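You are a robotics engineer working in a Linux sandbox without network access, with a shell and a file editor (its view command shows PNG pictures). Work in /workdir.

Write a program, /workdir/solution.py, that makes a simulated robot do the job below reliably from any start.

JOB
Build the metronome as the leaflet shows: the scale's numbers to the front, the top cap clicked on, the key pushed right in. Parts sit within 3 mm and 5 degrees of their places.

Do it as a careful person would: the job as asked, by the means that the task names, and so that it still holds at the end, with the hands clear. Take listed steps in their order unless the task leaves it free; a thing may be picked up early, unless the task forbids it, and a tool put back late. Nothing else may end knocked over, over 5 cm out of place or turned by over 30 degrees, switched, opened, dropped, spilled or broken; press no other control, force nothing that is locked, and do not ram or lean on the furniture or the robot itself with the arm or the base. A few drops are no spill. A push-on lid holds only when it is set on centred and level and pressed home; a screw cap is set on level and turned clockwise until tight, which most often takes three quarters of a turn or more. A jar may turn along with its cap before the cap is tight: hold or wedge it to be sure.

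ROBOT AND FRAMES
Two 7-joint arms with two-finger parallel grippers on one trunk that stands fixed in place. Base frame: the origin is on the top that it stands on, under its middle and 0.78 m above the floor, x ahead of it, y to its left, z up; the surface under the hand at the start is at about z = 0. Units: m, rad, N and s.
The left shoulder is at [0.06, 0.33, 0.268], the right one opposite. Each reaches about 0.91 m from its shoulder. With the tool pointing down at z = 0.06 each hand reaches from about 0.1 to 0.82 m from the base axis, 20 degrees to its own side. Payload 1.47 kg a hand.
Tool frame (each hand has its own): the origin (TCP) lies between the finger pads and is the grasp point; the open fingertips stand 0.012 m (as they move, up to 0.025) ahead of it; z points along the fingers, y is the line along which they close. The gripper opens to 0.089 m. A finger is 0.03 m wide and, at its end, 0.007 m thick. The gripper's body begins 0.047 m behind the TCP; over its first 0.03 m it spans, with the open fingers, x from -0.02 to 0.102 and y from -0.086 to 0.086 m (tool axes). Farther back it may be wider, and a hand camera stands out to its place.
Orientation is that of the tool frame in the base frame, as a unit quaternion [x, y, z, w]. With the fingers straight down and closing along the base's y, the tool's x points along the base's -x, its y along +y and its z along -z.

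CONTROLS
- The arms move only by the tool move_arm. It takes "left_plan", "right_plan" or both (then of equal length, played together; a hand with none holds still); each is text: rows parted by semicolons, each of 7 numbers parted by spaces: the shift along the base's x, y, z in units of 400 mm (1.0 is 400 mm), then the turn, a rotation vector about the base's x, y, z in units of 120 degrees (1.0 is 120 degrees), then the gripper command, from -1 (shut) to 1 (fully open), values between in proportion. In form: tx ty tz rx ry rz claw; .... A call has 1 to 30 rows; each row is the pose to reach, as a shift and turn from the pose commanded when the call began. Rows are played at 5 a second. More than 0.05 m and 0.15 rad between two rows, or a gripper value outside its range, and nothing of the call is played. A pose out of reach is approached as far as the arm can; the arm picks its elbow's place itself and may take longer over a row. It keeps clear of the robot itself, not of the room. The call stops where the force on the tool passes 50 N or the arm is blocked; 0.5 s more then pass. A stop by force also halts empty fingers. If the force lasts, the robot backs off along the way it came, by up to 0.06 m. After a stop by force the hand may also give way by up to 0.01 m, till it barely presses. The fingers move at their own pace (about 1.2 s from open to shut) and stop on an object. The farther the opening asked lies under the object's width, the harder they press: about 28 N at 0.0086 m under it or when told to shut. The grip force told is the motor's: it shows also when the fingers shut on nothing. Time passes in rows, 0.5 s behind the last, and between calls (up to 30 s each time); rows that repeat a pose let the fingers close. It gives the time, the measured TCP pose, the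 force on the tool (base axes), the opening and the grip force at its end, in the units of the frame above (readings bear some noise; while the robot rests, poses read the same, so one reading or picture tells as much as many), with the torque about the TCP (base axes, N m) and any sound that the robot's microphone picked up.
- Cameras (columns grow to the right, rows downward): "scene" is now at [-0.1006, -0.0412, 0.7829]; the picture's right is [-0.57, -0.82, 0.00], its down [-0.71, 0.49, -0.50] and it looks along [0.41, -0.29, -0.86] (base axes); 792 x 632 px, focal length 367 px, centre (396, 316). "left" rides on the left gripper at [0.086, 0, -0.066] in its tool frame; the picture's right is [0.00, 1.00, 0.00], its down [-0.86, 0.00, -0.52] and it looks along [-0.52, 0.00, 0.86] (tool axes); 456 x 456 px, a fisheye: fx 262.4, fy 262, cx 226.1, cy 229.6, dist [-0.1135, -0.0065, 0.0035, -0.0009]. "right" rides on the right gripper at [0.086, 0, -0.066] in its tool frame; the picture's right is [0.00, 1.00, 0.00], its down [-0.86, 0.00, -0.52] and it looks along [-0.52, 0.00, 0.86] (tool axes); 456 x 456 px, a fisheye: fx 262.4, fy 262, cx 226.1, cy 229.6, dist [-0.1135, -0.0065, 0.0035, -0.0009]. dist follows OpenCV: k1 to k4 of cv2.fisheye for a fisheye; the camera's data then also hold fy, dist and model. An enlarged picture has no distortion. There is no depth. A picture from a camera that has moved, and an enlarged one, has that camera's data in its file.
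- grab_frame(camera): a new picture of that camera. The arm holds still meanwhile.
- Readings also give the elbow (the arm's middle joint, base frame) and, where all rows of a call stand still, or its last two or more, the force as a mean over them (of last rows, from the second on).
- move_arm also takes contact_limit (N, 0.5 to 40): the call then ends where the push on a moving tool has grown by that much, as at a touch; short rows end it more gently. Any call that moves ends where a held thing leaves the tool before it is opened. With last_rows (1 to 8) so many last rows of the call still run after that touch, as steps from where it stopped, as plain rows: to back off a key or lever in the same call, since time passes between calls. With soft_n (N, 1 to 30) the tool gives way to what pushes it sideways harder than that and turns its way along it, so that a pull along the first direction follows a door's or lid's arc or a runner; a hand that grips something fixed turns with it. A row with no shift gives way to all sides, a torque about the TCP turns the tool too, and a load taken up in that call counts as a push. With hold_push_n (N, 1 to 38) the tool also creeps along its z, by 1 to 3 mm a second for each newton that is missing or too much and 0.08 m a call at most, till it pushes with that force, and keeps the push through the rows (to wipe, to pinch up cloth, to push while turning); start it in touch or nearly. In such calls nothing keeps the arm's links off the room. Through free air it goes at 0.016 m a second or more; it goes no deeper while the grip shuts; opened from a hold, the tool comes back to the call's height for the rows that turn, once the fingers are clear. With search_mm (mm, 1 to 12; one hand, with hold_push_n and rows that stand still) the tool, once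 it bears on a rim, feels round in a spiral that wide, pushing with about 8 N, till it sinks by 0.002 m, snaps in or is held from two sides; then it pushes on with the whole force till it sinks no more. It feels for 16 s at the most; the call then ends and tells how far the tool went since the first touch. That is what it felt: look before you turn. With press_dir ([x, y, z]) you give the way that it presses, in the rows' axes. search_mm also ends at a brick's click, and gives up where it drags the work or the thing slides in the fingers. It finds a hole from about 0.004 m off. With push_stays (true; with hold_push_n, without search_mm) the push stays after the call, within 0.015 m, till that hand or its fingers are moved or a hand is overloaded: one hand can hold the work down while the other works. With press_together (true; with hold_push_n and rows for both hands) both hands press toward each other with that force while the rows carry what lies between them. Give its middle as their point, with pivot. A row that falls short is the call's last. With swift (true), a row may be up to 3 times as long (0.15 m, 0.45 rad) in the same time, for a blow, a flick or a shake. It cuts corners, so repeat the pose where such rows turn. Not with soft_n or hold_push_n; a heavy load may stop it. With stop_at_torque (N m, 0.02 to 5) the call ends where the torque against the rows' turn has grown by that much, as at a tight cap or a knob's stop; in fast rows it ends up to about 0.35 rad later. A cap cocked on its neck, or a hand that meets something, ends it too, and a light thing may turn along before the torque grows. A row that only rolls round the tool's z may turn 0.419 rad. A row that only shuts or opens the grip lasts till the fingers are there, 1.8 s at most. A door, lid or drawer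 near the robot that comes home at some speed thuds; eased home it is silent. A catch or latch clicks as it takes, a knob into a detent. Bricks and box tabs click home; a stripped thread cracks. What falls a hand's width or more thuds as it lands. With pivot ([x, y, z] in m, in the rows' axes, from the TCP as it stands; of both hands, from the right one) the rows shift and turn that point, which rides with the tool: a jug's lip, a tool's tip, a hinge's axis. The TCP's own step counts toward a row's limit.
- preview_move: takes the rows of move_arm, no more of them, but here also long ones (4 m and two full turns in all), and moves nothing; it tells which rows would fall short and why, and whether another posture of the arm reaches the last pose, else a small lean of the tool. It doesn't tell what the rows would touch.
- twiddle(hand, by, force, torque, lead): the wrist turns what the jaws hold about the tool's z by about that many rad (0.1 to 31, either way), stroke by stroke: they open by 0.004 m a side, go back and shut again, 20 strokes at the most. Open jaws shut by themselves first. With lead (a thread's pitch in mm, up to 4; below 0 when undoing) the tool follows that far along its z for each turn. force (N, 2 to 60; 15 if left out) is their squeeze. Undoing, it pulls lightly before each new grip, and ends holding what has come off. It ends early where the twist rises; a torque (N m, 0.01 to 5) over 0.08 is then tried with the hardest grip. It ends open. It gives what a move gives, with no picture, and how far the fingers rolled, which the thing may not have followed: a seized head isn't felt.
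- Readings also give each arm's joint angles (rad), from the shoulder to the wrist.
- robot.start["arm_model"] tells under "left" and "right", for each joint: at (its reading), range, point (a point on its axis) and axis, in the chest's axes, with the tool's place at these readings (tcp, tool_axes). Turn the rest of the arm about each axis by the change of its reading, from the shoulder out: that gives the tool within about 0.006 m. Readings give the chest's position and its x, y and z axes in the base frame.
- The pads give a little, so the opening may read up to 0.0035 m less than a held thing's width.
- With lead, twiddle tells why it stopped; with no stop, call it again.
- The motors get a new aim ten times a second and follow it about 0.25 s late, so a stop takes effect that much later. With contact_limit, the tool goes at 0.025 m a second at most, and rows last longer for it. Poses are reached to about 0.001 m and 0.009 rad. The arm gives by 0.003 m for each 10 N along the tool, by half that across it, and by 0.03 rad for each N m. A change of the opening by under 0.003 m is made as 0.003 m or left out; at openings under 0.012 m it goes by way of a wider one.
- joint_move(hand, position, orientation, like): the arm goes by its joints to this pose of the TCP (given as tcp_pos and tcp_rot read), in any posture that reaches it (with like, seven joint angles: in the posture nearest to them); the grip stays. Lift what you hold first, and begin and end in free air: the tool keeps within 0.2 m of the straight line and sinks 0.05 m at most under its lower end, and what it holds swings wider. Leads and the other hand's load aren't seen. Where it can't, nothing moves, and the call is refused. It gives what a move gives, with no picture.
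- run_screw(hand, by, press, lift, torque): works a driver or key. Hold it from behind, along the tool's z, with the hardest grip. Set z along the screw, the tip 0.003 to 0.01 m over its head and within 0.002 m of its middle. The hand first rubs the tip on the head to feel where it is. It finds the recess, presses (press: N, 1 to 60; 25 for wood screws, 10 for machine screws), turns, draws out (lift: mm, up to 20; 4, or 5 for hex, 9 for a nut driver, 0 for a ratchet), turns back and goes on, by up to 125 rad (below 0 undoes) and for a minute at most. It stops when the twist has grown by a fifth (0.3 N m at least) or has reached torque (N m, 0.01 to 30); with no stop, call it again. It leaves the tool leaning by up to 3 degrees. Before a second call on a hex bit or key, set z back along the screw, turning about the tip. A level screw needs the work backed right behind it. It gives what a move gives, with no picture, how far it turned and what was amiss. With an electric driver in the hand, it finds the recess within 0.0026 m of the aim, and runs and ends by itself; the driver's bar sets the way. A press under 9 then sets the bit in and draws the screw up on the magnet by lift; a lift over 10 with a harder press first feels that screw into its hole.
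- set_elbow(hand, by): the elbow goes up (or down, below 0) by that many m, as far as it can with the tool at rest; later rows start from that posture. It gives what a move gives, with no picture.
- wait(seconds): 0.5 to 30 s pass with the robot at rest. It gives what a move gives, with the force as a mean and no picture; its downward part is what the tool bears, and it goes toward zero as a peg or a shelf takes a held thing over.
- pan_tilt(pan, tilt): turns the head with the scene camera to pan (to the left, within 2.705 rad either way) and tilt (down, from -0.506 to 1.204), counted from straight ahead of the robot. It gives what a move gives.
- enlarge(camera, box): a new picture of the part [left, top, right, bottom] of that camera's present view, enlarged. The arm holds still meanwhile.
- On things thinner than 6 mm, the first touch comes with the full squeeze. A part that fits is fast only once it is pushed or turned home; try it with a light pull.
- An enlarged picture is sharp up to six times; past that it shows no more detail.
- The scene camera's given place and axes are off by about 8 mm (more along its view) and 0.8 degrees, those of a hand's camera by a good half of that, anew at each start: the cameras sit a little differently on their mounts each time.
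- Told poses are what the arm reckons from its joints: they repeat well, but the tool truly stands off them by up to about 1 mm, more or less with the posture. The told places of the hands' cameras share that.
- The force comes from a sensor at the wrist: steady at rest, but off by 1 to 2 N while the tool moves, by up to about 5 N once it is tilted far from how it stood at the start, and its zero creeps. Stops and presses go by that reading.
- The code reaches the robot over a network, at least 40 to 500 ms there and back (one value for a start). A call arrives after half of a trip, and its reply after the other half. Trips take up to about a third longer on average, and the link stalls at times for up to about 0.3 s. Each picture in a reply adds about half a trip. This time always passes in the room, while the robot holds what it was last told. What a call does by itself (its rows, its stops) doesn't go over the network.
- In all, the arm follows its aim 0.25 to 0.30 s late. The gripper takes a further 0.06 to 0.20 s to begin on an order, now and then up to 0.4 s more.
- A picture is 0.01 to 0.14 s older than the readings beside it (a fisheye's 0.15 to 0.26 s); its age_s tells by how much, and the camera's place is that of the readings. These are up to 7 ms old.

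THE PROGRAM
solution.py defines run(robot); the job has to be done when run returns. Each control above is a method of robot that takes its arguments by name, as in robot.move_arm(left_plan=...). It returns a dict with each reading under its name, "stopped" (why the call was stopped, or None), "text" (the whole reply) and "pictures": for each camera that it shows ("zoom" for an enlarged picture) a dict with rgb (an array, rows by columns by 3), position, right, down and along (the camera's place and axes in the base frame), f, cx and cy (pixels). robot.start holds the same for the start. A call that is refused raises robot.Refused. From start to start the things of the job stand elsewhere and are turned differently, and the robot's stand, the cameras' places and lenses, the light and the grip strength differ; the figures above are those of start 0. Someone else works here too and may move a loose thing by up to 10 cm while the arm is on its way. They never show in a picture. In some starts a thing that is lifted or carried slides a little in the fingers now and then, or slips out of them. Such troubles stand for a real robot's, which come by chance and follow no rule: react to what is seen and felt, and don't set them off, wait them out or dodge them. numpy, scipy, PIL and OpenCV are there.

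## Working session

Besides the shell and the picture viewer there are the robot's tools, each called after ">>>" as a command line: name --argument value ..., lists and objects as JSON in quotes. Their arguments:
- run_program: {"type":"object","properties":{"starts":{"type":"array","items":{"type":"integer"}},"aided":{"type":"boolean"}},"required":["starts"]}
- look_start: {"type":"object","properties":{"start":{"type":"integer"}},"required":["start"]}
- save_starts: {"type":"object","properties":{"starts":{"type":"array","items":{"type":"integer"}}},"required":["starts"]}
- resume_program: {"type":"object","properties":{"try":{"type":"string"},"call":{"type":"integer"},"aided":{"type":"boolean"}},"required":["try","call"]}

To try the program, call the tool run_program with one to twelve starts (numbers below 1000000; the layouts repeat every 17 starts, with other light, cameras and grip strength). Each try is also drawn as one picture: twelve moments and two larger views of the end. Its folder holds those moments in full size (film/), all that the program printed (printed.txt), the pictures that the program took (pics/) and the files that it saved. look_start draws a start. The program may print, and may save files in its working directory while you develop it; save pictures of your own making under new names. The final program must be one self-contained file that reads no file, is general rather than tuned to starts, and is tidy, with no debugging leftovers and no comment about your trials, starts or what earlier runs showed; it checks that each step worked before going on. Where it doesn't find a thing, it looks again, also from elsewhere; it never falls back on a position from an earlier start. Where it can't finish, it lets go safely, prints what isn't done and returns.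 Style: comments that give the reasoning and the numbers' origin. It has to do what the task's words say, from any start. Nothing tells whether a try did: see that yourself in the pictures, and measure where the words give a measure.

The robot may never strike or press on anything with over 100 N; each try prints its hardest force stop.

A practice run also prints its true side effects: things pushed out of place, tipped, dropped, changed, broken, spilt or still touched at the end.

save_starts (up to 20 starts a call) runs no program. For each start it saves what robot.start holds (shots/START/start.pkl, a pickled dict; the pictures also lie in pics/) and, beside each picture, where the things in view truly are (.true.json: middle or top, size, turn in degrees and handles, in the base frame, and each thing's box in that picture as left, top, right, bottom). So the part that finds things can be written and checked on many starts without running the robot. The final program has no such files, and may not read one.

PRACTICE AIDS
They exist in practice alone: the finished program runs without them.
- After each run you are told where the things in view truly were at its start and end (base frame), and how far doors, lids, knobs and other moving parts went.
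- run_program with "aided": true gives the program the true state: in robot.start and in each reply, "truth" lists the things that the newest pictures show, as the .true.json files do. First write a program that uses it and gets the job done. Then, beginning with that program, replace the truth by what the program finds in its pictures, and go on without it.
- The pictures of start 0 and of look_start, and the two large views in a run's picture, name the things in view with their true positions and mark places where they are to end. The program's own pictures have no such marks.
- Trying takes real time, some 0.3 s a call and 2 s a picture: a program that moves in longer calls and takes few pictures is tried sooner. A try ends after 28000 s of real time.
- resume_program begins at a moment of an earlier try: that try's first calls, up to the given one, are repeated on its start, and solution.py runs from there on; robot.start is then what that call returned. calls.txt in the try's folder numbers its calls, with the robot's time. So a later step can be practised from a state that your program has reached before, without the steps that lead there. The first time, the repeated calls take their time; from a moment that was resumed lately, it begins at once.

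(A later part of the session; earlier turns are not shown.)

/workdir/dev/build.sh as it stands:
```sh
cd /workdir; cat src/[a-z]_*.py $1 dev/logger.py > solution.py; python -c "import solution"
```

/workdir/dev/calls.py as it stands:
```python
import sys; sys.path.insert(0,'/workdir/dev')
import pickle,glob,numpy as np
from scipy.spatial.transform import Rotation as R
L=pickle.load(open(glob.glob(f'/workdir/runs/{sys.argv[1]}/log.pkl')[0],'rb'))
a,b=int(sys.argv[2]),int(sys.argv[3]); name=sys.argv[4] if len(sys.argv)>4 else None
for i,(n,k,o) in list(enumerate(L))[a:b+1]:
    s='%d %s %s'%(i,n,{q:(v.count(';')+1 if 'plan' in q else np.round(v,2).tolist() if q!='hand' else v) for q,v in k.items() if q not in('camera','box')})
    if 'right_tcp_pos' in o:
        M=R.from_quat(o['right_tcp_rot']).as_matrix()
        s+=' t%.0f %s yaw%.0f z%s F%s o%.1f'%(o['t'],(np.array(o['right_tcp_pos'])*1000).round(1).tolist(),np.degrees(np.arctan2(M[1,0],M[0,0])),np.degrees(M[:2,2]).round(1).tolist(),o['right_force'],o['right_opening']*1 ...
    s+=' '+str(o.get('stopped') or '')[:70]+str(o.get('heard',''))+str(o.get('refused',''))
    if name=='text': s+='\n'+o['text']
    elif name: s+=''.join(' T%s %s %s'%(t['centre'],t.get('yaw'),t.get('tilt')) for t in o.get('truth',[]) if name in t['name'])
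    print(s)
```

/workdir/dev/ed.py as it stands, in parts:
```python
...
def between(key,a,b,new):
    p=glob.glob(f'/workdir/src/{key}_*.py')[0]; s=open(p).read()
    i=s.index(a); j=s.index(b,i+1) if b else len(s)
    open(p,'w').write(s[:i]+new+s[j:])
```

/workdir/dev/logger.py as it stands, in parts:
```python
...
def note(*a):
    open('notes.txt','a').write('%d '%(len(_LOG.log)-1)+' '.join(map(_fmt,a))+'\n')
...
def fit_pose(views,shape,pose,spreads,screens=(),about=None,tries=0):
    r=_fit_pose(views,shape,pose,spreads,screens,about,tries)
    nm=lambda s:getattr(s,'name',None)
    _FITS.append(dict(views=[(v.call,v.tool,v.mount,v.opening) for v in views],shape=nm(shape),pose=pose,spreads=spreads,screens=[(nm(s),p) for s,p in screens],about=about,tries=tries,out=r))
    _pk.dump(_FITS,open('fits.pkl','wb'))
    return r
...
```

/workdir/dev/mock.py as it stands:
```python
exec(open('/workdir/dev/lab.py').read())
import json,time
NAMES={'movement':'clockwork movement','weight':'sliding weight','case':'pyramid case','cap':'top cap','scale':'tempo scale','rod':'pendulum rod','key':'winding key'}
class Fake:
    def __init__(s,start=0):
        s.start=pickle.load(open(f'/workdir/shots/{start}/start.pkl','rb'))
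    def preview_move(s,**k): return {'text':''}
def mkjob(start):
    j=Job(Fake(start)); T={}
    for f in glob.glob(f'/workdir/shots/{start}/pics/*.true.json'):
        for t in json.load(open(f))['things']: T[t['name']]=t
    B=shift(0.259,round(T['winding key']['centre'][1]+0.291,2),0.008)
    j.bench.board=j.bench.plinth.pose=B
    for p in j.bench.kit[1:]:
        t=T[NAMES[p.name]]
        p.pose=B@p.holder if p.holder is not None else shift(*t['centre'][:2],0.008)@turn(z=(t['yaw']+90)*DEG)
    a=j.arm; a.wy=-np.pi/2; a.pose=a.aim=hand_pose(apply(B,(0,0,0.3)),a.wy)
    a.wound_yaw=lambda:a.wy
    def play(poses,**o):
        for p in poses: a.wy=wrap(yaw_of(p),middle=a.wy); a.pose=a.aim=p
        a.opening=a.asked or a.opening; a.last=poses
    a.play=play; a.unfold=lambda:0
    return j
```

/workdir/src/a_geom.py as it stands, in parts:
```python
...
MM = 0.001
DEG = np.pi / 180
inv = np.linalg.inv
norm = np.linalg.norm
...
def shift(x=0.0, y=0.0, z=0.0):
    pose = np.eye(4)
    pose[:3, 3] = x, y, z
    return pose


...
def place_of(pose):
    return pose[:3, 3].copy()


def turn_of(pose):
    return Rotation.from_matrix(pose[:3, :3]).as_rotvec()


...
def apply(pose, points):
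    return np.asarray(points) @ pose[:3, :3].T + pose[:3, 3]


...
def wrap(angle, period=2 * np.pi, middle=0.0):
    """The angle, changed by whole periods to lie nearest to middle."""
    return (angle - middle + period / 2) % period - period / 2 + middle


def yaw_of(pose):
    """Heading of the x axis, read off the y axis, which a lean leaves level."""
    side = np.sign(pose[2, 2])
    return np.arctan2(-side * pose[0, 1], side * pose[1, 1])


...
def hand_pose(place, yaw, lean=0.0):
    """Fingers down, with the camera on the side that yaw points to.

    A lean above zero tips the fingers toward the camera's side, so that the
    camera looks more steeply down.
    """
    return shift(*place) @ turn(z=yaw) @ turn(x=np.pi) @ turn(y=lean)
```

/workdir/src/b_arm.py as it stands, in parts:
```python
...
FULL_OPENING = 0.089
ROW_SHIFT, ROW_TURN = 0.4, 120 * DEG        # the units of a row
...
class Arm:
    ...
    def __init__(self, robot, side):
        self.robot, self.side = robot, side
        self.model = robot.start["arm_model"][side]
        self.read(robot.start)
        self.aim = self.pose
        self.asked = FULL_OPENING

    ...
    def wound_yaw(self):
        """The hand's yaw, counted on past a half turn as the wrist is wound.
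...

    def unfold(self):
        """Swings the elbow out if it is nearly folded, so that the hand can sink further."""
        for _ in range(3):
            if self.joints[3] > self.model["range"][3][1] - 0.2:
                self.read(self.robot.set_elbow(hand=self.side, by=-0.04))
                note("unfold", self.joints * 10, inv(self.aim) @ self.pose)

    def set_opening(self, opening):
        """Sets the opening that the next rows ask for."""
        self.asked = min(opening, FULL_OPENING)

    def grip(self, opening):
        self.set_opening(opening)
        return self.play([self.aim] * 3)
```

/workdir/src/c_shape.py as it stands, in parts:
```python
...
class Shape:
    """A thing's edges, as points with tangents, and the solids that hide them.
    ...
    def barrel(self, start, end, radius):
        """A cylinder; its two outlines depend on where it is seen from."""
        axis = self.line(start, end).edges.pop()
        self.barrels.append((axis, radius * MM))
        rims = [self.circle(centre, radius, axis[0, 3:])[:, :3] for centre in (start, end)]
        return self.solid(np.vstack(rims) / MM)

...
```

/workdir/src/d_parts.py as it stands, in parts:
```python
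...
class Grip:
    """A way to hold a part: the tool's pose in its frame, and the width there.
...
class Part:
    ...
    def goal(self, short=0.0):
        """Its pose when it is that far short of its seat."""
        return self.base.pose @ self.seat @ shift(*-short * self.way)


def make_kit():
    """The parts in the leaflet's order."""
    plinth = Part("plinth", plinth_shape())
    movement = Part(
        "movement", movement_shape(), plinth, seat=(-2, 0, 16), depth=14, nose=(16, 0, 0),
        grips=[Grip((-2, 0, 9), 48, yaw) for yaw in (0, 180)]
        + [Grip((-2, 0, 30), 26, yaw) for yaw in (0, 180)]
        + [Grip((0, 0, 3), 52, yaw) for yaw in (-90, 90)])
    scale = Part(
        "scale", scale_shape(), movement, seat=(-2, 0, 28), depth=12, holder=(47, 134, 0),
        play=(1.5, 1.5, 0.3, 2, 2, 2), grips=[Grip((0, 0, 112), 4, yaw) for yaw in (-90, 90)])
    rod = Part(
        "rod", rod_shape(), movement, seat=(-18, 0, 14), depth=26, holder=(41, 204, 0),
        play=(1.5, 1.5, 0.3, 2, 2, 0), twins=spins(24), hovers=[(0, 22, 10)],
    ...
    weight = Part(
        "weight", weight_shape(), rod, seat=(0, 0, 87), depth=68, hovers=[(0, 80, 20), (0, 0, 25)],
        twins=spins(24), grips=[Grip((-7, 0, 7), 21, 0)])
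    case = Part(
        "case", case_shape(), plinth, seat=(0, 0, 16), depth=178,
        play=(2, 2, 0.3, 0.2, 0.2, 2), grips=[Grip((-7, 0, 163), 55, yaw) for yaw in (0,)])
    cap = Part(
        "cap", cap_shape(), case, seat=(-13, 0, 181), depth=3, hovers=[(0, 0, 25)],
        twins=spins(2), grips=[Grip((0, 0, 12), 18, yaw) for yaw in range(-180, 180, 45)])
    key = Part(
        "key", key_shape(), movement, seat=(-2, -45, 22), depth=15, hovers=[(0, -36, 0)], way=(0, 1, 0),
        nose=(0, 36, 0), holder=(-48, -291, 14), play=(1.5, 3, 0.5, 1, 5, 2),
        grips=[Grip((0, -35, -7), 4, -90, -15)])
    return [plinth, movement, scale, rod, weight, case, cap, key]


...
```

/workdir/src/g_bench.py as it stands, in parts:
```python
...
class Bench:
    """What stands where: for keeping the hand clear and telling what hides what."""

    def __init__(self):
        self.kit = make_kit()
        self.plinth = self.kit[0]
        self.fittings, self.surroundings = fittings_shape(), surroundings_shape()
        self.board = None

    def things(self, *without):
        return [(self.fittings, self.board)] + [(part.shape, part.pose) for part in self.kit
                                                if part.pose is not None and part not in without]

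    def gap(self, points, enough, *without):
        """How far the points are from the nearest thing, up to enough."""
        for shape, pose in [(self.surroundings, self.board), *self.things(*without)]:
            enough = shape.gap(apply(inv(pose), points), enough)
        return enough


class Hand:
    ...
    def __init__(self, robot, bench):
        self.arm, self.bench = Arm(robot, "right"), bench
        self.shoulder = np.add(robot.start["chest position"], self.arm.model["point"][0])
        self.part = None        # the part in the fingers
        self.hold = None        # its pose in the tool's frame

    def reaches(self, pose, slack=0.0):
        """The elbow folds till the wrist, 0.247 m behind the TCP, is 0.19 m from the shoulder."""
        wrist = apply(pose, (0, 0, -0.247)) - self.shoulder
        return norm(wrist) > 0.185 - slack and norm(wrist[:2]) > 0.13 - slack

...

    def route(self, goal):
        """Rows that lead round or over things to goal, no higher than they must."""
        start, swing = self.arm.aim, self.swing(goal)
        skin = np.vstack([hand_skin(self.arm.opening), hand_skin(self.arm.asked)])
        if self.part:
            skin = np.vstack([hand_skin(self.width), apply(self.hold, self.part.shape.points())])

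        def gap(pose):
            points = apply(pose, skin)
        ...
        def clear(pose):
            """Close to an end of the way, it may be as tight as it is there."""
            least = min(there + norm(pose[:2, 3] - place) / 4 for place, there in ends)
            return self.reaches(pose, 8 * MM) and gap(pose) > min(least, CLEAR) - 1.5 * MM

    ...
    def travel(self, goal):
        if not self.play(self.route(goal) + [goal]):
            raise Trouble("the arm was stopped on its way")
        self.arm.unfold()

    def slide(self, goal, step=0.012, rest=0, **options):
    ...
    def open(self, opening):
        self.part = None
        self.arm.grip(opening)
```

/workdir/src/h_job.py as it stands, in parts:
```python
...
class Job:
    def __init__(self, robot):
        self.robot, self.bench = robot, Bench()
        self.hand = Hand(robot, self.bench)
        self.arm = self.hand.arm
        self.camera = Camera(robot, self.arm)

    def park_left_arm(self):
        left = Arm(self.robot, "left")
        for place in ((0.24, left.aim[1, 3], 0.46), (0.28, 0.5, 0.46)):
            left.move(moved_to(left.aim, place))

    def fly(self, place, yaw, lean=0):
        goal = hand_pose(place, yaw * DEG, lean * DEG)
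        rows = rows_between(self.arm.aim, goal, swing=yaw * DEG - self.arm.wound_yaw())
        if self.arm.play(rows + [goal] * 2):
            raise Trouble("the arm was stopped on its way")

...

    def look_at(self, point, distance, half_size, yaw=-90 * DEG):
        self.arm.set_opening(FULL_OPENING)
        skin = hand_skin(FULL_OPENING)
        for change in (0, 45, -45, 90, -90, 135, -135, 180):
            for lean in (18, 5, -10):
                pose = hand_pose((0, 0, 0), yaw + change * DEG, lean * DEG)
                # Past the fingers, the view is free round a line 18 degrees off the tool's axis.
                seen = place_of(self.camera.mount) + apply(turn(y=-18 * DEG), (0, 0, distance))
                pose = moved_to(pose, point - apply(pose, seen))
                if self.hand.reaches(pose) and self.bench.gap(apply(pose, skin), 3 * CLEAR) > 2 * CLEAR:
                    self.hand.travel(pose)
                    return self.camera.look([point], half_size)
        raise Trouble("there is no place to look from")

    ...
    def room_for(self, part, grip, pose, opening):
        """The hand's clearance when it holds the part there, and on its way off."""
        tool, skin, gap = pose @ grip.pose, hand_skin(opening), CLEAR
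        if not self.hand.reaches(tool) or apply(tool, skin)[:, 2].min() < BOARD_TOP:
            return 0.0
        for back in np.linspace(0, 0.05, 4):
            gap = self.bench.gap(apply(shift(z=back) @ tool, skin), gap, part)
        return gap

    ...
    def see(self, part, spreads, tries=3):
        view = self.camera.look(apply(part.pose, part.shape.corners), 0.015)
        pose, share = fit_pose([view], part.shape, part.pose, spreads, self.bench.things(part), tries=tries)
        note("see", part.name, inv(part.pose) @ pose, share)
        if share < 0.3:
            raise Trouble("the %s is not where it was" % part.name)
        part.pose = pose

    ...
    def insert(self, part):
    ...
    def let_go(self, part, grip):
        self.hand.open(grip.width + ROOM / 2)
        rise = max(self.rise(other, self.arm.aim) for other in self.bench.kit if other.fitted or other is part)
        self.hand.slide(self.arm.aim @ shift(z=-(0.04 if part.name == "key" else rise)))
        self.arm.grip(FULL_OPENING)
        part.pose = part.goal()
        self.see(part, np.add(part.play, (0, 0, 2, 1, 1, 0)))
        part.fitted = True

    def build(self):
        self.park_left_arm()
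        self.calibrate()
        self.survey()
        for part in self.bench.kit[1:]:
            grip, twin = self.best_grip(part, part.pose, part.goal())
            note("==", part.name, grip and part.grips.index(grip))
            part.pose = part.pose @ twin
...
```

>>> run_program --starts '[1]' --aided true

```text
start 1: the program ran to its end; ended at 66 s after 30 calls; force stops 0; side effects: met movement is still touched; picture: runs/012_start1/film.png
truly, at the start (base frame, m): clockwork movement middle [0.219, -0.02, 0.028], turned -85.0 degrees; tempo scale middle [0.309, -0.175, 0.083], turned -90.0 degrees; pendulum rod middle [0.302, -0.103, 0.086], turned -90.0 degrees; sliding weight middle [0.214, -0.165, 0.016], turned 12.0 degrees; pyramid case middle [0.196, -0.472, 0.1], turned 40.0 degrees; winding key middle [0.211, -0.601, 0.022], turned -90.0 degrees; top cap middle [0.296, -0.595, 0.022], turned -90.0 degrees; mug middle [0.588, -0.119, 0.588], turned -95.0 degrees; silver bangle middle [0.28, -0.82, 0.006], turned 0.0 degrees; desk calculator middle [0.594, -0.287, 0.549], turned 3.0 degrees; bench lamp middle [0.501, 0.01, 0.228], turned -90.0 degrees; ultrasonic cleaner start button middle [0.407, -0.72, 0.048], slid to -0.0 (shut 0.0, open 0.003); running medal middle [0.36, -0.83, 0.003], turned 0.0 degrees; denim patch middle [0.263, -0.996, 0.001], its own corners [[0.198, -1.065, 0.001], [0.326, -1.058, 0.005], [0.325, -0.931, 0.001], [0.197, -0.937, 0.001]], 100% lying open; leaflet middle [0.45, -0.31, 0.154], turned -90.0 degrees
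truly, at the end (base frame, m): clockwork movement middle [0.24, -0.304, 0.068], turned -85.0 degrees; tempo scale middle [0.309, -0.175, 0.083], turned -90.0 degrees; pendulum rod middle [0.302, -0.103, 0.086], turned -90.0 degrees; sliding weight middle [0.214, -0.165, 0.016], turned 12.0 degrees; pyramid case middle [0.196, -0.472, 0.1], turned 40.0 degrees; winding key middle [0.211, -0.601, 0.022], turned -90.0 degrees; top cap middle [0.296, -0.595, 0.022], turned -90.0 degrees; metronome plinth middle [0.259, -0.31, 0.023], turned -90.0 degrees; project board middle [0.259, -0.31, 0.019], turned -90.0 degrees; leaflet middle [0.45, -0.31, 0.154], turned -90.0 degrees; battery charger middle [0.452, -0.42, 0.016], turned -90.0 degrees; charging pad middle [0.46, -0.18, 0.007], turned -90.0 degrees; bench lamp switch middle [0.573, -0.037, 0.022], slid to -0.0 (shut 0.0, open 0.002); ultrasonic cleaner middle [0.478, -0.66, 0.06], turned -90.0 degrees; bench lamp middle [0.501, 0.01, 0.228], turned -90.0 degrees; ultrasonic cleaner lid middle [0.497, -0.66, 0.124], turned to -0.0 degrees (shut 0.0, open 100.0)
truly, parts that move: ultrasonic cleaner start button slides from 0 (shut) to 3 (open) mm: -0 at the start, -0 to -0 on the way, -0 at the end; ultrasonic cleaner lid turns from 0 (shut) to 100 (open) degrees: -0 at the start, -0 to -0 on the way, -0 at the end; bench lamp switch slides from 0 (shut) to 2 (open) mm: -0 at the start, -0 to -0 on the way, -0 at the end
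Traceback (most recent call last):
  File "solution.py", line 1157, in run
    try: _run(r)
         ~~~~^^^
  File "solution.py", line 1135, in run
    Job(robot).build()
    ~~~~~~~~~~~~~~~~^^
  File "solution.py", line 1130, in build
    self.insert(part)
    ~~~~~~~~~~~^^^^^^
  File "solution.py", line 1075, in insert
    self.line_up(part)
    ~~~~~~~~~~~~^^^^^^
  File "solution.py", line 1055, in line_up
    hand.travel(part.goal(part.depth) @ shift(*hover) @ inv(hand.hold))
    ~~~~~~~~~~~^^^^^^^^^^^^^^^^^^^^^^^^^^^^^^^^^^^^^^^^^^^^^^^^^^^^^^^^
  File "solution.py", line 896, in travel
    raise Trouble("the arm was stopped on its way")
<run_path>.Trouble: the arm was stopped on its way
```

```bash
cd /workdir; cat > dev/n.sh <<'E'
# usage: n.sh run [from-pattern]
sed -n "/${2:-.}/,\$p" /workdir/runs/$1/notes.txt | grep -v 'force on the tool changed' | cut -c1-220
E
sh dev/n.sh 012_start1 ==
```

```text
20 == movement 1
23 see movement [1.1 1.0 -0.3 0.1 0.0 -0.2] 0.81
26 see movement [0.2 -0.3 -0.2 0.0 -0.0 -0.4] 0.80
27 opening 48.00 force [0.1 -0.3 0.2]
29 held movement [0.2 -0.4 0.2 -0.1 -0.2 -0.1] 0.79
30 stop fell short
```

```bash
cd /workdir && python dev/calls.py 012_start1 30 30 text | grep -i 'reach\|short\|^30\|right_joint'; cat > dev/e7.py <<'E'
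def run(robot):
    import re
    j=Job(robot); j.park_left_arm(); j.fly((0.2,-0.65,0.33),-130); j.fly((0.29,-0.33,0.33),-90); j.fly((0.29,-0.33,0.33),0)
    a=j.arm
    for az,lean in((0,0),(35,0),(-35,0),(0,-12),(0,12)):
      for z in (0.04,0.08,0.14,0.2,0.26,0.32) if az==lean==0 else (0.04,0.1,0.2):
        out=[]
        for yaw in (-180,-165,-150,-120,-90,-45,0,45,90,120,150,165,180):
            rows=[]
            for r in [0.3]+list(np.arange(0.27,0.11,-0.006)):
                T=hand_pose((0.06+r*np.cos(az*DEG),-0.33+r*np.sin(az*DEG),z),(yaw+az)*DEG,lean*DEG)
                sp=turn_of(T@inv(a.aim))
                if sp[2]*(yaw+az)<0 and abs(yaw+az)>90: sp=sp*(1-2*np.pi/norm(sp))
                rows.append(' '.join('%.5f'%x for x in [*(place_of(T)-place_of(a.aim))/.4,*sp/ROW_TURN,1]))
            try: t=robot.preview_move(right_plan=';'.join(rows))['text']
            except robot.Refused as e: out.append(str(e)[:30]); continue
            m=re.search(r'\(row (\d+): ([^;]*)',t)
            out.append('%d%s'%(270-6*(int(m[1])-3),'b' if 'body' in m[2] else 'j' if 'joint' in m[2] else m[2][:9]) if m else ' ok ')
        note(az,lean,z,*out)
E
sh dev/build.sh dev/e7.py
```

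```text
30 move_arm {'right_plan': 21} t66 [238.6, -304.0, 79.8] yaw-175 z[-0.0, 0.1] F[-0.1, 0.1, -1.7] o48.0 
right_joint angles: [0.648, -1.15, -0.794, 3.159, -0.798, 1.136, -2.573]
right hand out of reach, approached as far as the arm can: row 15 (row 15: the arm would meet the robot's body; short by 0.006 m and 0.0 rad)
```

>>> run_program --starts '[1]' --aided true

```text
start 1: the program ran to its end; ended at 43 s after 239 calls; force stops 0; side effects: none; picture: runs/013_start1/film.png
truly, at the start (base frame, m): clockwork movement middle [0.219, -0.02, 0.028], turned -85.0 degrees; tempo scale middle [0.309, -0.175, 0.083], turned -90.0 degrees; pendulum rod middle [0.302, -0.103, 0.086], turned -90.0 degrees; sliding weight middle [0.214, -0.165, 0.016], turned 12.0 degrees; pyramid case middle [0.196, -0.472, 0.1], turned 40.0 degrees; winding key middle [0.211, -0.601, 0.022], turned -90.0 degrees; top cap middle [0.296, -0.595, 0.022], turned -90.0 degrees; mug middle [0.588, -0.119, 0.588], turned -95.0 degrees; silver bangle middle [0.28, -0.82, 0.006], turned 0.0 degrees; desk calculator middle [0.594, -0.287, 0.549], turned 3.0 degrees; bench lamp middle [0.501, 0.01, 0.228], turned -90.0 degrees; ultrasonic cleaner start button middle [0.407, -0.72, 0.048], slid to -0.0 (shut 0.0, open 0.003); running medal middle [0.36, -0.83, 0.003], turned 0.0 degrees; denim patch middle [0.263, -0.996, 0.001], its own corners [[0.198, -1.065, 0.001], [0.326, -1.058, 0.005], [0.325, -0.931, 0.001], [0.197, -0.937, 0.001]], 100% lying open; leaflet middle [0.45, -0.31, 0.154], turned -90.0 degrees
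truly, at the end (base frame, m): clockwork movement middle [0.219, -0.02, 0.028], turned -85.0 degrees; tempo scale middle [0.309, -0.175, 0.083], turned -90.0 degrees; pendulum rod middle [0.302, -0.103, 0.086], turned -90.0 degrees; sliding weight middle [0.214, -0.165, 0.016], turned 12.0 degrees; pyramid case middle [0.196, -0.472, 0.1], turned 40.0 degrees; winding key middle [0.211, -0.601, 0.022], turned -90.0 degrees; top cap middle [0.296, -0.595, 0.022], turned -90.0 degrees; leaflet middle [0.45, -0.31, 0.154], turned -90.0 degrees; metronome plinth middle [0.259, -0.31, 0.023], turned -90.0 degrees; project board middle [0.259, -0.31, 0.019], turned -90.0 degrees; desk calculator middle [0.594, -0.287, 0.549], turned 3.0 degrees; battery charger plug middle [0.688, -0.38, 0.15], turned -90.0 degrees; ultrasonic cleaner lid middle [0.497, -0.66, 0.124], turned to -0.0 degrees (shut 0.0, open 100.0)
truly, parts that move: ultrasonic cleaner start button slides from 0 (shut) to 3 (open) mm: -0 at the start, -0 to -0 on the way, -0 at the end; ultrasonic cleaner lid turns from 0 (shut) to 100 (open) degrees: -0 at the start, -0 to -0 on the way, -0 at the end
```

```bash
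cd /workdir && sh dev/n.sh 013_start1
```

```text
18 0 0 0.04 210b 204j 198j 174j 168j 168j 168j 168j 168j 168j 168j 180b 186b
31 0 0 0.08 192b 192b 180j 156j 162b 156j 156j 156j 162b 156j 156j 180b 180b
44 0 0 0.14 168b 162b 150b 126b 156b 120b 132b 120b 156b 132b 144b 168b 168b
57 0 0 0.20 174b 168b 162b 132b 156b 120b 120b 120b 156b 144b 150b 174b 180b
70 0 0 0.26  ok   ok   ok  120b 126b  ok   ok   ok  126b 120b  ok   ok   ok 
83 0 0 0.32  ok   ok   ok   ok   ok   ok   ok   ok   ok   ok   ok   ok   ok 
96 35 0 0.04 210b 204j 198j 186b 168j 168j 168j 168j 168j 168j 168j 174b 180b
109 35 0 0.10 180b 180b 168j 138j 156b 138j 138j 138j 156b 138j 156b 174b 180b
122 35 0 0.20 174b 168b 150b 132b 156b 120b 132b 120b 156b 144b 144b 168b 180b
135 -35 0 0.04 210b 204j 198j 168j 168j 168j 168j 168j 168j 168j 168j 180b 180b
148 -35 0 0.10 180b 180b 168j 138j 162b 138j 138j 138j 162b 138j 156b 174b 180b
161 -35 0 0.20 174b 168b 156b 132b 156b 120b 126b 126b 162b 144b 144b 168b 186b
174 0 -12 0.04 258b 252j 240b 198b 168j 132b  ok  132b 162j 198b 222b 228b 228b
187 0 -12 0.10 246b 240b 216j 168j 168b 126b  ok  126b 156b 162j 192j 198j 204j
200 0 -12 0.20 192b 186b 168b 144b 150b  ok   ok   ok  156b 162b 162b 192b 198b
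213 0 12 0.04 204b 162b 150j 144j 162j 210b 228b 210j 168j 144b 144b 162b 162b
226 0 12 0.10 156b 156b 144b 132b 156b 180j 204j 186j 162b 132b 138b 156b 156b
239 0 12 0.20 150b 144b 132b 126b 150b 138b 138b 132b 150b 132b 126b 150b 156b
```

```bash
cd /workdir && python - <<'E'
import sys; sys.path.insert(0,'dev'); from ed import *
between('g','    def reaches','    def route','''    def rest_yaw(self, pose):
        """The yaw at which the wrist is unwound there: the camera faces away from the shoulder."""
        outward = place_of(pose) - self.shoulder
        return 0.8 * np.arctan2(outward[1], outward[0])

    def spare_reach(self, pose):
        """By how much the wrist, 0.247 m behind the TCP, could come nearer to the shoulder.

        The arm folds to 0.18 m, and to 0.22 m when the wrist is wound right up.
        """
        wrist = apply(pose, (0, 0, -0.247)) - self.shoulder
        wound = abs(wrap(yaw_of(pose) - self.rest_yaw(pose)))
        return min(norm(wrist) - np.interp(wound / DEG, (110, 160), (0.18, 0.22)),
                   norm(wrist[:2]) - 0.12)

    def swing(self, goal):
        """The turn of the hand to goal that keeps the wrist within its range."""
        return wrap(yaw_of(goal), middle=self.rest_yaw(goal)) - self.arm.wound_yaw()

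''')
sub('g','return self.reaches(pose, 8 * MM) and','return self.spare_reach(pose) > -5 * MM and',
 '''    def __init__(self):
        self.kit''','''    def __init__(self, robot):
        self.shoulder = np.add(robot.start["chest position"],
                               robot.start["arm_model"]["right"]["point"][0])
        # The arm keeps its hand 80 mm from the axis of the column that it stands on.
        self.column = Shape().barrel((0, 0, -270), (0, 0, 50), 80)
        self.kit''',
 'for shape, pose in [(self.surroundings, self.board), *self.things(*without)]:','for shape, pose in [(self.surroundings, self.board), (self.column, shift(*self.shoulder)),\n                            *self.things(*without)]:',
 'self.shoulder = np.add(robot.start["chest position"], self.arm.model["point"][0])','self.shoulder = bench.shoulder')
sub('h','Bench()','Bench(robot)','if self.hand.reaches(pose) and','if self.hand.spare_reach(pose) > 0.02 and','not self.hand.reaches(tool) or','self.hand.spare_reach(tool) < 0 or')
E
python dev/plan.py 1; sh dev/build.sh
```

```text
1 8s mov:0ac100/22 | sca:0ac72/10 | rod:0ac66/10 | wei:0ac205/11 | cas:0ac204/28 | cap:1ac232/23 | key:0ac53/11
```

>>> run_program --starts '[1]' --aided true

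```text
start 1: the program ran to its end; ended at 152 s after 94 calls; force stops 0; side effects: none; picture: runs/014_start1/film.png
truly, at the start (base frame, m): clockwork movement middle [0.219, -0.02, 0.028], turned -85.0 degrees; tempo scale middle [0.309, -0.175, 0.083], turned -90.0 degrees; pendulum rod middle [0.302, -0.103, 0.086], turned -90.0 degrees; sliding weight middle [0.214, -0.165, 0.016], turned 12.0 degrees; pyramid case middle [0.196, -0.472, 0.1], turned 40.0 degrees; winding key middle [0.211, -0.601, 0.022], turned -90.0 degrees; top cap middle [0.296, -0.595, 0.022], turned -90.0 degrees; mug middle [0.588, -0.119, 0.588], turned -95.0 degrees; silver bangle middle [0.28, -0.82, 0.006], turned 0.0 degrees; desk calculator middle [0.594, -0.287, 0.549], turned 3.0 degrees; bench lamp middle [0.501, 0.01, 0.228], turned -90.0 degrees; ultrasonic cleaner start button middle [0.407, -0.72, 0.048], slid to -0.0 (shut 0.0, open 0.003); running medal middle [0.36, -0.83, 0.003], turned 0.0 degrees; denim patch middle [0.263, -0.996, 0.001], its own corners [[0.198, -1.065, 0.001], [0.326, -1.058, 0.005], [0.325, -0.931, 0.001], [0.197, -0.937, 0.001]], 100% lying open; leaflet middle [0.45, -0.31, 0.154], turned -90.0 degrees
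truly, at the end (base frame, m): clockwork movement middle [0.257, -0.31, 0.044], turned -90.0 degrees; tempo scale middle [0.255, -0.31, 0.127], turned -90.0 degrees; pendulum rod middle [0.241, -0.31, 0.116], turned -105.0 degrees; sliding weight middle [0.214, -0.165, 0.016], turned 12.0 degrees; pyramid case middle [0.196, -0.472, 0.1], turned 40.0 degrees; winding key middle [0.211, -0.601, 0.022], turned -90.0 degrees; top cap middle [0.296, -0.595, 0.022], turned -90.0 degrees; metronome plinth middle [0.259, -0.31, 0.023], turned -90.0 degrees; project board middle [0.259, -0.31, 0.019], turned -90.0 degrees; leaflet middle [0.45, -0.31, 0.154], turned -90.0 degrees
truly, parts that move: ultrasonic cleaner start button slides from 0 (shut) to 3 (open) mm: -0 at the start, -0 to -0 on the way, -0 at the end; ultrasonic cleaner lid turns from 0 (shut) to 100 (open) degrees: -0 at the start, -0 to -0 on the way, -0 at the end; bench lamp switch slides from 0 (shut) to 2 (open) mm: -0 at the start, -0 to -0 on the way, -0 at the end
Traceback (most recent call last):
  File "solution.py", line 1170, in run
    try: _run(r)
         ~~~~^^^
  File "solution.py", line 1148, in run
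    Job(robot).build()
    ~~~~~~~~~~~~~~~~^^
  File "solution.py", line 1144, in build
    self.let_go(part, grip)
    ~~~~~~~~~~~^^^^^^^^^^^^
  File "solution.py", line 1131, in let_go
    self.see(part, np.add(part.play, (0, 0, 2, 1, 1, 0)))
    ~~~~~~~~^^^^^^^^^^^^^^^^^^^^^^^^^^^^^^^^^^^^^^^^^^^^^
  File "solution.py", line 1033, in see
    raise Trouble("the %s is not where it was" % part.name)
<run_path>.Trouble: the rod is not where it was
```

```bash
cd /workdir; sh dev/n.sh 014_start1 ==
```

```text
20 == movement 0
22 see movement [-0.4 0.5 -0.0 0.0 -0.0 -0.3] 0.85
25 see movement [-0.1 -0.1 0.4 0.0 -0.0 -0.2] 0.75
26 opening 48.00 force [-0.8 -0.1 0.9]
28 held movement [0.3 0.3 0.4 0.0 -0.2 -0.1] 0.78
30 unfold [6.7 -10.2 -8.2 31.1 -8.0 10.5 6.4] [-0.0 -0.0 0.3 -0.2 -0.0 0.2]
31 unfold [8.1 -11.6 -9.8 30.8 -9.6 12.0 7.6] [-0.0 0.1 0.1 -0.2 -0.0 0.2]
32 unfold [9.0 -12.9 -10.8 30.7 -10.6 13.3 8.4] [-0.1 -0.0 0.1 -0.2 0.1 0.0]
34 held movement [-0.1 0.1 0.4 -0.1 0.7 -0.1] 0.78
34 base plinth [-0.8 0.5 0.1 -0.0 -0.0 -0.2] 0.63
36 miss [0.4 0.2 0.1]
37 miss [-0.4 -0.4 0.1]
38 miss [-0.1 0.4 0.3]
39 left 0.52 force [0.0 0.1 -0.2] at [-0.3 -0.1 0.6 -0.2 0.1 -0.0] []
41 press 0.3:4 0.2:9
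42 eased 0.92 force [0.1 0.2 0.1]
46 see movement [-0.2 0.4 -0.1 0.1 0.0 0.1] 0.86
46 == scale 0
48 see scale [-0.0 0.0 -0.0 -0.8 1.9 0.3] 0.74
51 see scale [0.4 -0.1 -0.0 0.0 -0.1 0.3] 0.79
52 opening 3.60 force [0.3 0.5 -0.3]
54 held scale [-0.7 1.4 0.3 0.3 0.3 -0.1] 0.84
57 held scale [-0.6 1.4 0.5 0.6 0.2 -0.0] 0.87
57 base movement [0.9 0.2 0.1 -0.0 -0.0 0.0] 0.77
59 miss [-0.0 -0.4 0.1]
60 miss [0.1 -0.7 0.6]
61 miss [-0.7 0.2 -0.6]
62 left 0.50 force [-0.5 0.2 0.4] at [0.2 -0.4 0.5 0.3 -0.1 -0.1] []
65 press 0.5:2 0.4:6 0.1:8
66 eased 0.40 force [-0.2 -0.3 2.4]
70 see scale [0.2 0.1 0.1 0.3 0.0 -0.4] 0.89
70 == rod 0
72 see rod [0.1 0.8 -0.0 -1.4 1.0 -0.0] 0.82
75 see rod [-0.3 -0.3 -0.0 0.0 -0.3 0.0] 0.69
76 opening 4.30 force [-0.4 0.4 0.1]
78 held rod [-0.9 0.2 -0.2 -0.0 0.3 0.0] 0.62
81 held rod [0.0 0.5 -0.4 0.1 -0.2 0.0] 0.55
81 base movement [-0.3 -0.6 0.0 -0.0 -0.0 -0.2] 0.76
83 miss [-0.4 -0.2 0.7]
84 miss [-0.5 -0.0 0.9]
85 miss [-0.2 0.2 0.3]
86 left -0.35 force [-0.1 -0.4 0.5] at [0.1 0.1 -0.4 0.1 -0.0 -0.2] []
89 press -0.4:3 -0.4:7 -0.4:9
90 eased -0.53 force [0.5 -0.3 2.7]
94 see rod [0.0 -0.0 -0.1 0.0 0.3 0.0] 0.30
```

```bash
cd /workdir && python dev/calls.py 014_start1 86 94 rod; python - <<'E'
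import sys; sys.path.insert(0,'dev'); from ed import *
sub('h','def look_at(self, point, distance, half_size, yaw=-90 * DEG):','def look_at(self, point, distance, half_size, yaw=-90 * DEG, slant=0):',
'for lean in (18, 5, -10):','for lean in np.array((18, 5, -10)) - slant:',
'''        self.arm.grip(FULL_OPENING)
        part.pose = part.goal()
        self.see(part, np.add(part.play, (0, 0, 2, 1, 1, 0)))
''','''        part.pose = part.goal()
        size = np.ptp(part.shape.corners, axis=0).max()
        view = self.look_at(apply(part.pose, part.shape.corners).mean(axis=0), 0.2 + size / 2, 0.04 + size / 2,
                            (-120 if part.name == "key" else 120) * DEG, 40)
        for thing in self.bench.kit:
            if thing in (part, part.base) or part.name == "weight" and thing.name == "scale" or part.name == "key" and thing.name == "case":
                pose, share = fit_pose([view], thing.shape, thing.pose, np.add(thing.play, (0, 0, 2, 1, 1, 0)), self.bench.things(thing), tries=3)
                note("check", thing.name, inv(self.bench.board) @ pose, share)
                if thing.name in ("rod", "scale", "case"):
                    thing.pose = pose
''')
sub('d','grips=[Grip((0, 0, 12), 18, yaw)','grips=[Grip((0, 0, 13), 18, yaw)')
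E
sh dev/build.sh
```

```text
86 move_arm {'right_plan': 19, 'contact_limit': 4} t143 [233.1, -310.0, 176.5] yaw-0 z[-0.5, 0.0] F[-0.2, 0.4, 0.2] o4.3 stopped in row 19 (right hand): the force on the tool changed by as mu T[0.24, -0.31, 0.116] -105.0 1
87 move_arm {'right_plan': 1} t144 [233.3, -310.1, 176.5] yaw-0 z[-0.5, 0.0] F[-0.5, 0.4, 2.4] o4.3  T[0.241, -0.31, 0.116] -105.0 1
88 move_arm {'right_plan': 1} t145 [233.4, -309.7, 176.4] yaw-0 z[-0.3, 0.0] F[-0.5, 0.0, 6.6] o4.3  T[0.241, -0.31, 0.116] -105.0 1
89 move_arm {'right_plan': 1} t146 [233.7, -310.7, 176.4] yaw-0 z[-0.3, 0.2] F[-0.7, 0.7, 8.5] o4.3  T[0.241, -0.31, 0.116] -105.0 2
90 move_arm {'right_plan': 1} t146 [233.7, -309.9, 176.3] yaw-0 z[-0.2, 0.0] F[0.4, 0.5, 2.4] o4.3  T[0.241, -0.31, 0.116] -105.0 1
91 move_arm {'right_plan': 3} t148 [232.3, -310.2, 175.2] yaw-0 z[-0.2, 0.0] F[0.0, 0.4, -0.3] o10.8  T[0.241, -0.31, 0.116] -105.0 1
92 move_arm {'right_plan': 6} t150 [232.9, -309.7, 242.6] yaw-0 z[-0.2, 0.0] F[0.0, 0.4, -0.3] o10.8  T[0.241, -0.31, 0.116] -105.0 1
93 move_arm {'right_plan': 3} t152 [233.0, -309.8, 242.3] yaw0 z[-0.2, -0.0] F[0.1, 0.3, -0.3] o88.8  T[0.241, -0.31, 0.116] -105.0 1
94 enlarge {}  T[0.241, -0.31, 0.116] -105.0 1
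```

>>> run_program --starts '[1]' --aided true

```text
start 1: the program ran to its end; ended at 111 s after 55 calls; force stops 0; side effects: met movement is still touched; picture: runs/015_start1/film.png
truly, at the start (base frame, m): clockwork movement middle [0.219, -0.02, 0.028], turned -85.0 degrees; tempo scale middle [0.309, -0.175, 0.083], turned -90.0 degrees; pendulum rod middle [0.302, -0.103, 0.086], turned -90.0 degrees; sliding weight middle [0.214, -0.165, 0.016], turned 12.0 degrees; pyramid case middle [0.196, -0.472, 0.1], turned 40.0 degrees; winding key middle [0.211, -0.601, 0.022], turned -90.0 degrees; top cap middle [0.296, -0.595, 0.022], turned -90.0 degrees; mug middle [0.588, -0.119, 0.588], turned -95.0 degrees; silver bangle middle [0.28, -0.82, 0.006], turned 0.0 degrees; desk calculator middle [0.594, -0.287, 0.549], turned 3.0 degrees; bench lamp middle [0.501, 0.01, 0.228], turned -90.0 degrees; ultrasonic cleaner start button middle [0.407, -0.72, 0.048], slid to -0.0 (shut 0.0, open 0.003); running medal middle [0.36, -0.83, 0.003], turned 0.0 degrees; denim patch middle [0.263, -0.996, 0.001], its own corners [[0.198, -1.065, 0.001], [0.326, -1.058, 0.005], [0.325, -0.931, 0.001], [0.197, -0.937, 0.001]], 100% lying open; leaflet middle [0.45, -0.31, 0.154], turned -90.0 degrees
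truly, at the end (base frame, m): clockwork movement middle [0.256, -0.31, 0.073], turned -90.0 degrees; tempo scale middle [0.309, -0.175, 0.083], turned -90.0 degrees; pendulum rod middle [0.302, -0.103, 0.086], turned -90.0 degrees; sliding weight middle [0.214, -0.165, 0.016], turned 12.0 degrees; pyramid case middle [0.196, -0.472, 0.1], turned 40.0 degrees; winding key middle [0.211, -0.601, 0.022], turned -90.0 degrees; top cap middle [0.296, -0.595, 0.022], turned -90.0 degrees; metronome plinth middle [0.259, -0.31, 0.023], turned -90.0 degrees; project board middle [0.259, -0.31, 0.019], turned -90.0 degrees; leaflet middle [0.45, -0.31, 0.154], turned -90.0 degrees; ultrasonic cleaner middle [0.478, -0.66, 0.06], turned -90.0 degrees; bench lamp switch middle [0.573, -0.037, 0.022], slid to -0.0 (shut 0.0, open 0.002); ultrasonic cleaner lid middle [0.497, -0.66, 0.124], turned to -0.0 degrees (shut 0.0, open 100.0); bench lamp middle [0.501, 0.01, 0.228], turned -90.0 degrees; battery charger plug middle [0.688, -0.38, 0.15], turned -90.0 degrees; ultrasonic cleaner start button middle [0.407, -0.72, 0.048], slid to -0.0 (shut 0.0, open 0.003)
truly, parts that move: ultrasonic cleaner start button slides from 0 (shut) to 3 (open) mm: -0 at the start, -0 to -0 on the way, -0 at the end; ultrasonic cleaner lid turns from 0 (shut) to 100 (open) degrees: -0 at the start, -0 to -0 on the way, -0 at the end; bench lamp switch slides from 0 (shut) to 2 (open) mm: -0 at the start, -0 to -0 on the way, -0 at the end
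Traceback (most recent call last):
  File "solution.py", line 1177, in run
    try: _run(r)
         ~~~~^^^
  File "solution.py", line 1155, in run
    Job(robot).build()
    ~~~~~~~~~~~~~~~~^^
  File "solution.py", line 1150, in build
    self.insert(part)
    ~~~~~~~~~~~^^^^^^
  File "solution.py", line 1088, in insert
    self.line_up(part)
    ~~~~~~~~~~~~^^^^^^
  File "solution.py", line 1068, in line_up
    hand.travel(part.goal(part.depth) @ shift(*hover) @ inv(hand.hold))
    ~~~~~~~~~~~^^^^^^^^^^^^^^^^^^^^^^^^^^^^^^^^^^^^^^^^^^^^^^^^^^^^^^^^
  File "solution.py", line 909, in travel
    raise Trouble("the arm was stopped on its way")
<run_path>.Trouble: the arm was stopped on its way
```

```bash
cd /workdir; grep 'check\|search\| left' runs/015_start1/notes.txt | head -12; sh dev/n.sh 015_start1 '== wei'
```

```text
39 left 21.54 force [-0.1 0.0 0.0] at [-0.4 0.1 21.6 -0.2 0.2 0.1] []
40 search 12.70 force [-0.3 0.4 -0.2] at [6.0 3.3 20.3 0.7 -0.8 0.0]
52 left 21.64 force [0.1 0.1 0.0] at [-0.5 -0.6 21.6 0.1 -0.1 0.2] []
53 search 12.60 force [0.0 -0.1 -0.2] at [4.4 2.4 21.7 0.2 -0.7 -0.4]
```

```bash
cd /workdir && python - <<'E'
import pickle,numpy as np,re
for run,ks in (('015_start1',range(29,46)),('014_start1',range(29,45)),('011_start1',(29,38,41,44,45)),('010_start1',(29,35,36))):
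  L=pickle.load(open(f'runs/{run}/log.pkl','rb')); print(run)
  for i in ks:
    n,k,o=L[i]
    if 'right_tcp_pos' in o: print(i,n[:4],o['right_tcp_pos'],o['right_joint angles'],o['right_elbow'][2],re.findall(r'\(row.*|elbow [a-z].*',o['text']))
E
```

```text
015_start1
29 move [0.2547, -0.3105, 0.0798] [-0.187, -0.895, 0.454, 3.147, 0.452, 0.887, -0.188] 0.488 []
30 set_ [0.2548, -0.3105, 0.0799] [-0.187, -0.895, 0.454, 3.147, 0.452, 0.887, -0.188] 0.488 []
31 set_ [0.2547, -0.3105, 0.0799] [-0.187, -0.895, 0.454, 3.147, 0.452, 0.887, -0.188] 0.488 []
32 set_ [0.2547, -0.3105, 0.0799] [-0.187, -0.895, 0.454, 3.147, 0.452, 0.887, -0.188] 0.488 []
35 move [0.2541, -0.3099, 0.0796] [-0.157, -0.895, 0.419, 3.154, 0.421, 0.88, -0.162] 0.4888 []
36 move [0.2539, -0.31, 0.0775] [-0.157, -0.881, 0.422, 3.156, 0.422, 0.866, -0.164] 0.4909 []
37 move [0.254, -0.31, 0.0772] [-0.157, -0.88, 0.422, 3.156, 0.424, 0.864, -0.162] 0.4918 []
38 move [0.254, -0.31, 0.0772] [-0.157, -0.88, 0.422, 3.156, 0.424, 0.864, -0.162] 0.4918 []
39 move [0.254, -0.31, 0.0772] [-0.157, -0.88, 0.422, 3.156, 0.424, 0.864, -0.162] 0.4918 ["(row 2: the arm would meet the robot's body; short by 0.004 m and 0.0 rad)"]
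40 move [0.2598, -0.3073, 0.0758] [-0.215, -0.878, 0.511, 3.15, 0.536, 0.85, -0.232] 0.491 ["(row 1: the arm would meet the robot's body; short by 0.0 m and 0.0 rad)"]
41 move [0.2552, -0.3099, 0.0837] [-0.225, -0.93, 0.503, 3.142, 0.506, 0.922, -0.229] 0.48 []
42 move [0.2534, -0.3109, 0.0786] [-0.162, -0.904, 0.422, 3.163, 0.433, 0.878, -0.176] 0.4869 []
43 set_ [0.2535, -0.3108, 0.0788] [-0.162, -0.906, 0.422, 3.161, 0.433, 0.878, -0.176] 0.4869 []
44 set_ [0.2534, -0.3108, 0.0787] [-0.162, -0.906, 0.422, 3.161, 0.433, 0.878, -0.176] 0.4869 []
45 set_ [0.2534, -0.3108, 0.0787] [-0.162, -0.906, 0.422, 3.161, 0.433, 0.878, -0.176] 0.4869 []
014_start1
29 move [0.255, -0.3109, 0.0795] [-0.208, -0.887, 0.475, 3.14, 0.468, 0.892, -0.202] 0.489 []
30 set_ [0.2552, -0.3105, 0.0792] [0.67, -1.021, -0.819, 3.105, -0.801, 1.051, 0.639] 0.4519 []
31 set_ [0.2552, -0.3106, 0.0794] [0.812, -1.162, -0.983, 3.082, -0.962, 1.201, 0.759] 0.411 []
32 set_ [0.2551, -0.3105, 0.0794] [0.904, -1.295, -1.08, 3.068, -1.061, 1.335, 0.836] 0.372 []
35 move [0.2543, -0.3101, 0.079] [0.885, -1.307, -1.073, 3.082, -1.068, 1.332, 0.833] 0.368 []
36 move [0.254, -0.3101, 0.0776] [0.888, -1.314, -1.089, 3.084, -1.082, 1.337, 0.838] 0.3661 []
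37 move [0.2548, -0.3095, 0.0756] [0.897, -1.302, -1.1, 3.082, -1.091, 1.325, 0.845] 0.3691 []
38 move [0.2545, -0.3103, 0.0734] [0.888, -1.299, -1.11, 3.086, -1.103, 1.318, 0.84] 0.369 []
39 move [0.2541, -0.31, 0.0562] [0.887, -1.237, -1.196, 3.101, -1.189, 1.248, 0.852] 0.3819 []
40 move [0.2542, -0.3101, 0.056] [0.89, -1.236, -1.199, 3.098, -1.187, 1.246, 0.85] 0.383 []
41 move [0.2546, -0.3101, 0.056] [0.895, -1.23, -1.201, 3.096, -1.185, 1.244, 0.852] 0.3838 []
42 move [0.2542, -0.31, 0.0566] [0.887, -1.236, -1.192, 3.101, -1.185, 1.246, 0.85] 0.383 []
43 move [0.2545, -0.3101, 0.057] [0.888, -1.236, -1.19, 3.1, -1.183, 1.246, 0.85] 0.383 []
44 move [0.2541, -0.3104, 0.106] [0.897, -1.367, -0.948, 3.047, -0.941, 1.415, 0.822] 0.358 []
011_start1
29 move [0.255, -0.3107, 0.0777] [-0.201, -0.88, 0.466, 3.147, 0.469, 0.878, -0.201] 0.491 []
38 move [0.2548, -0.3101, 0.0782] [0.391, -0.906, -0.469, 3.159, -0.478, 0.878, 0.407] 0.486 []
41 move [0.2549, -0.3103, 0.0775] [0.426, -0.93, -0.534, 3.161, -0.546, 0.892, 0.447] 0.479 []
44 move [0.2542, -0.3112, 0.0721] [0.494, -0.942, -0.656, 3.159, -0.67, 0.908, 0.517] 0.4739 []
45 move [0.2545, -0.3104, 0.0553] [0.845, -1.192, -1.171, 3.115, -1.173, 1.187, 0.827] 0.3952 []
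010_start1
29 move [0.2545, -0.3103, 0.0773] [-0.192, -0.871, 0.45, 3.145, 0.456, 0.874, -0.201] 0.493 []
35 move [0.254, -0.3092, 0.0709] [0.408, -0.86, -0.494, 3.159, -0.503, 0.843, 0.424] 0.4939 []
36 move [0.2542, -0.3102, 0.055] [0.524, -0.813, -0.709, 3.159, -0.719, 0.799, 0.543] 0.4981 []
```

```bash
cd /workdir && python - <<'E'
import sys; sys.path.insert(0,'dev'); from ed import *
between('b','    def unfold','    def set_opening','')
sub('g','        self.arm.unfold()\n','')
between('g','    def spare_reach','    def swing','''    def spare_reach(self, pose):
        """By how much the arm could fold further at this pose.

        The wrist joint lies 0.247 m behind the TCP and 0.076 m aside, toward the
        shoulder. The elbow's stop keeps it 0.134 m from there.
        """
        shoulder = apply(inv(pose), self.shoulder)
        return np.hypot(norm(shoulder[:2]) - 0.076, shoulder[2] + 0.247) - 0.134

''')
sub('g','self.spare_reach(pose) > -5 * MM','self.spare_reach(pose) > 2 * MM')
sub('h','self.hand.spare_reach(tool) < 0 or','self.hand.spare_reach(tool) < 8 * MM or')
sub('d','Grip((-2, 0, 9), 48, yaw)','Grip((-2, 0, 9), 48, yaw, -6)')
E
python dev/plan.py 1; sh dev/build.sh
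```

```text
Traceback (most recent call last):
  File "/workdir/dev/plan.py", line 13, in <module>
    h.slide(p.goal()@inv(h.hold)); j.see=lambda *a:None; j.let_go(p,g)
                                                         ~~~~~~~~^^^^^
  File "/workdir/src/h_job.py", line 209, in let_go
    pose, share = fit_pose([view], thing.shape, thing.pose, np.add(thing.play, (0, 0, 2, 1, 1, 0)), self.bench.things(thing), tries=3)
                  ~~~~~~~~^^^^^^^^^^^^^^^^^^^^^^^^^^^^^^^^^^^^^^^^^^^^^^^^^^^^^^^^^^^^^^^^^^^^^^^^^^^^^^^^^^^^^^^^^^^^^^^^^^^^^^^^^^^^
  File "/workdir/src/e_vision.py", line 184, in fit_pose
    starts = [np.zeros(6)] + guesses(views[0], shape, pose, spreads, screens, about, tries)
                             ~~~~~~~^^^^^^^^^^^^^^^^^^^^^^^^^^^^^^^^^^^^^^^^^^^^^^^^^^^^^^^
  File "/workdir/src/e_vision.py", line 147, in guesses
    edges = view.edges(shape, pose, screens)
            ^^^^^^^^^^
AttributeError: 'NoneType' object has no attribute 'edges'
```

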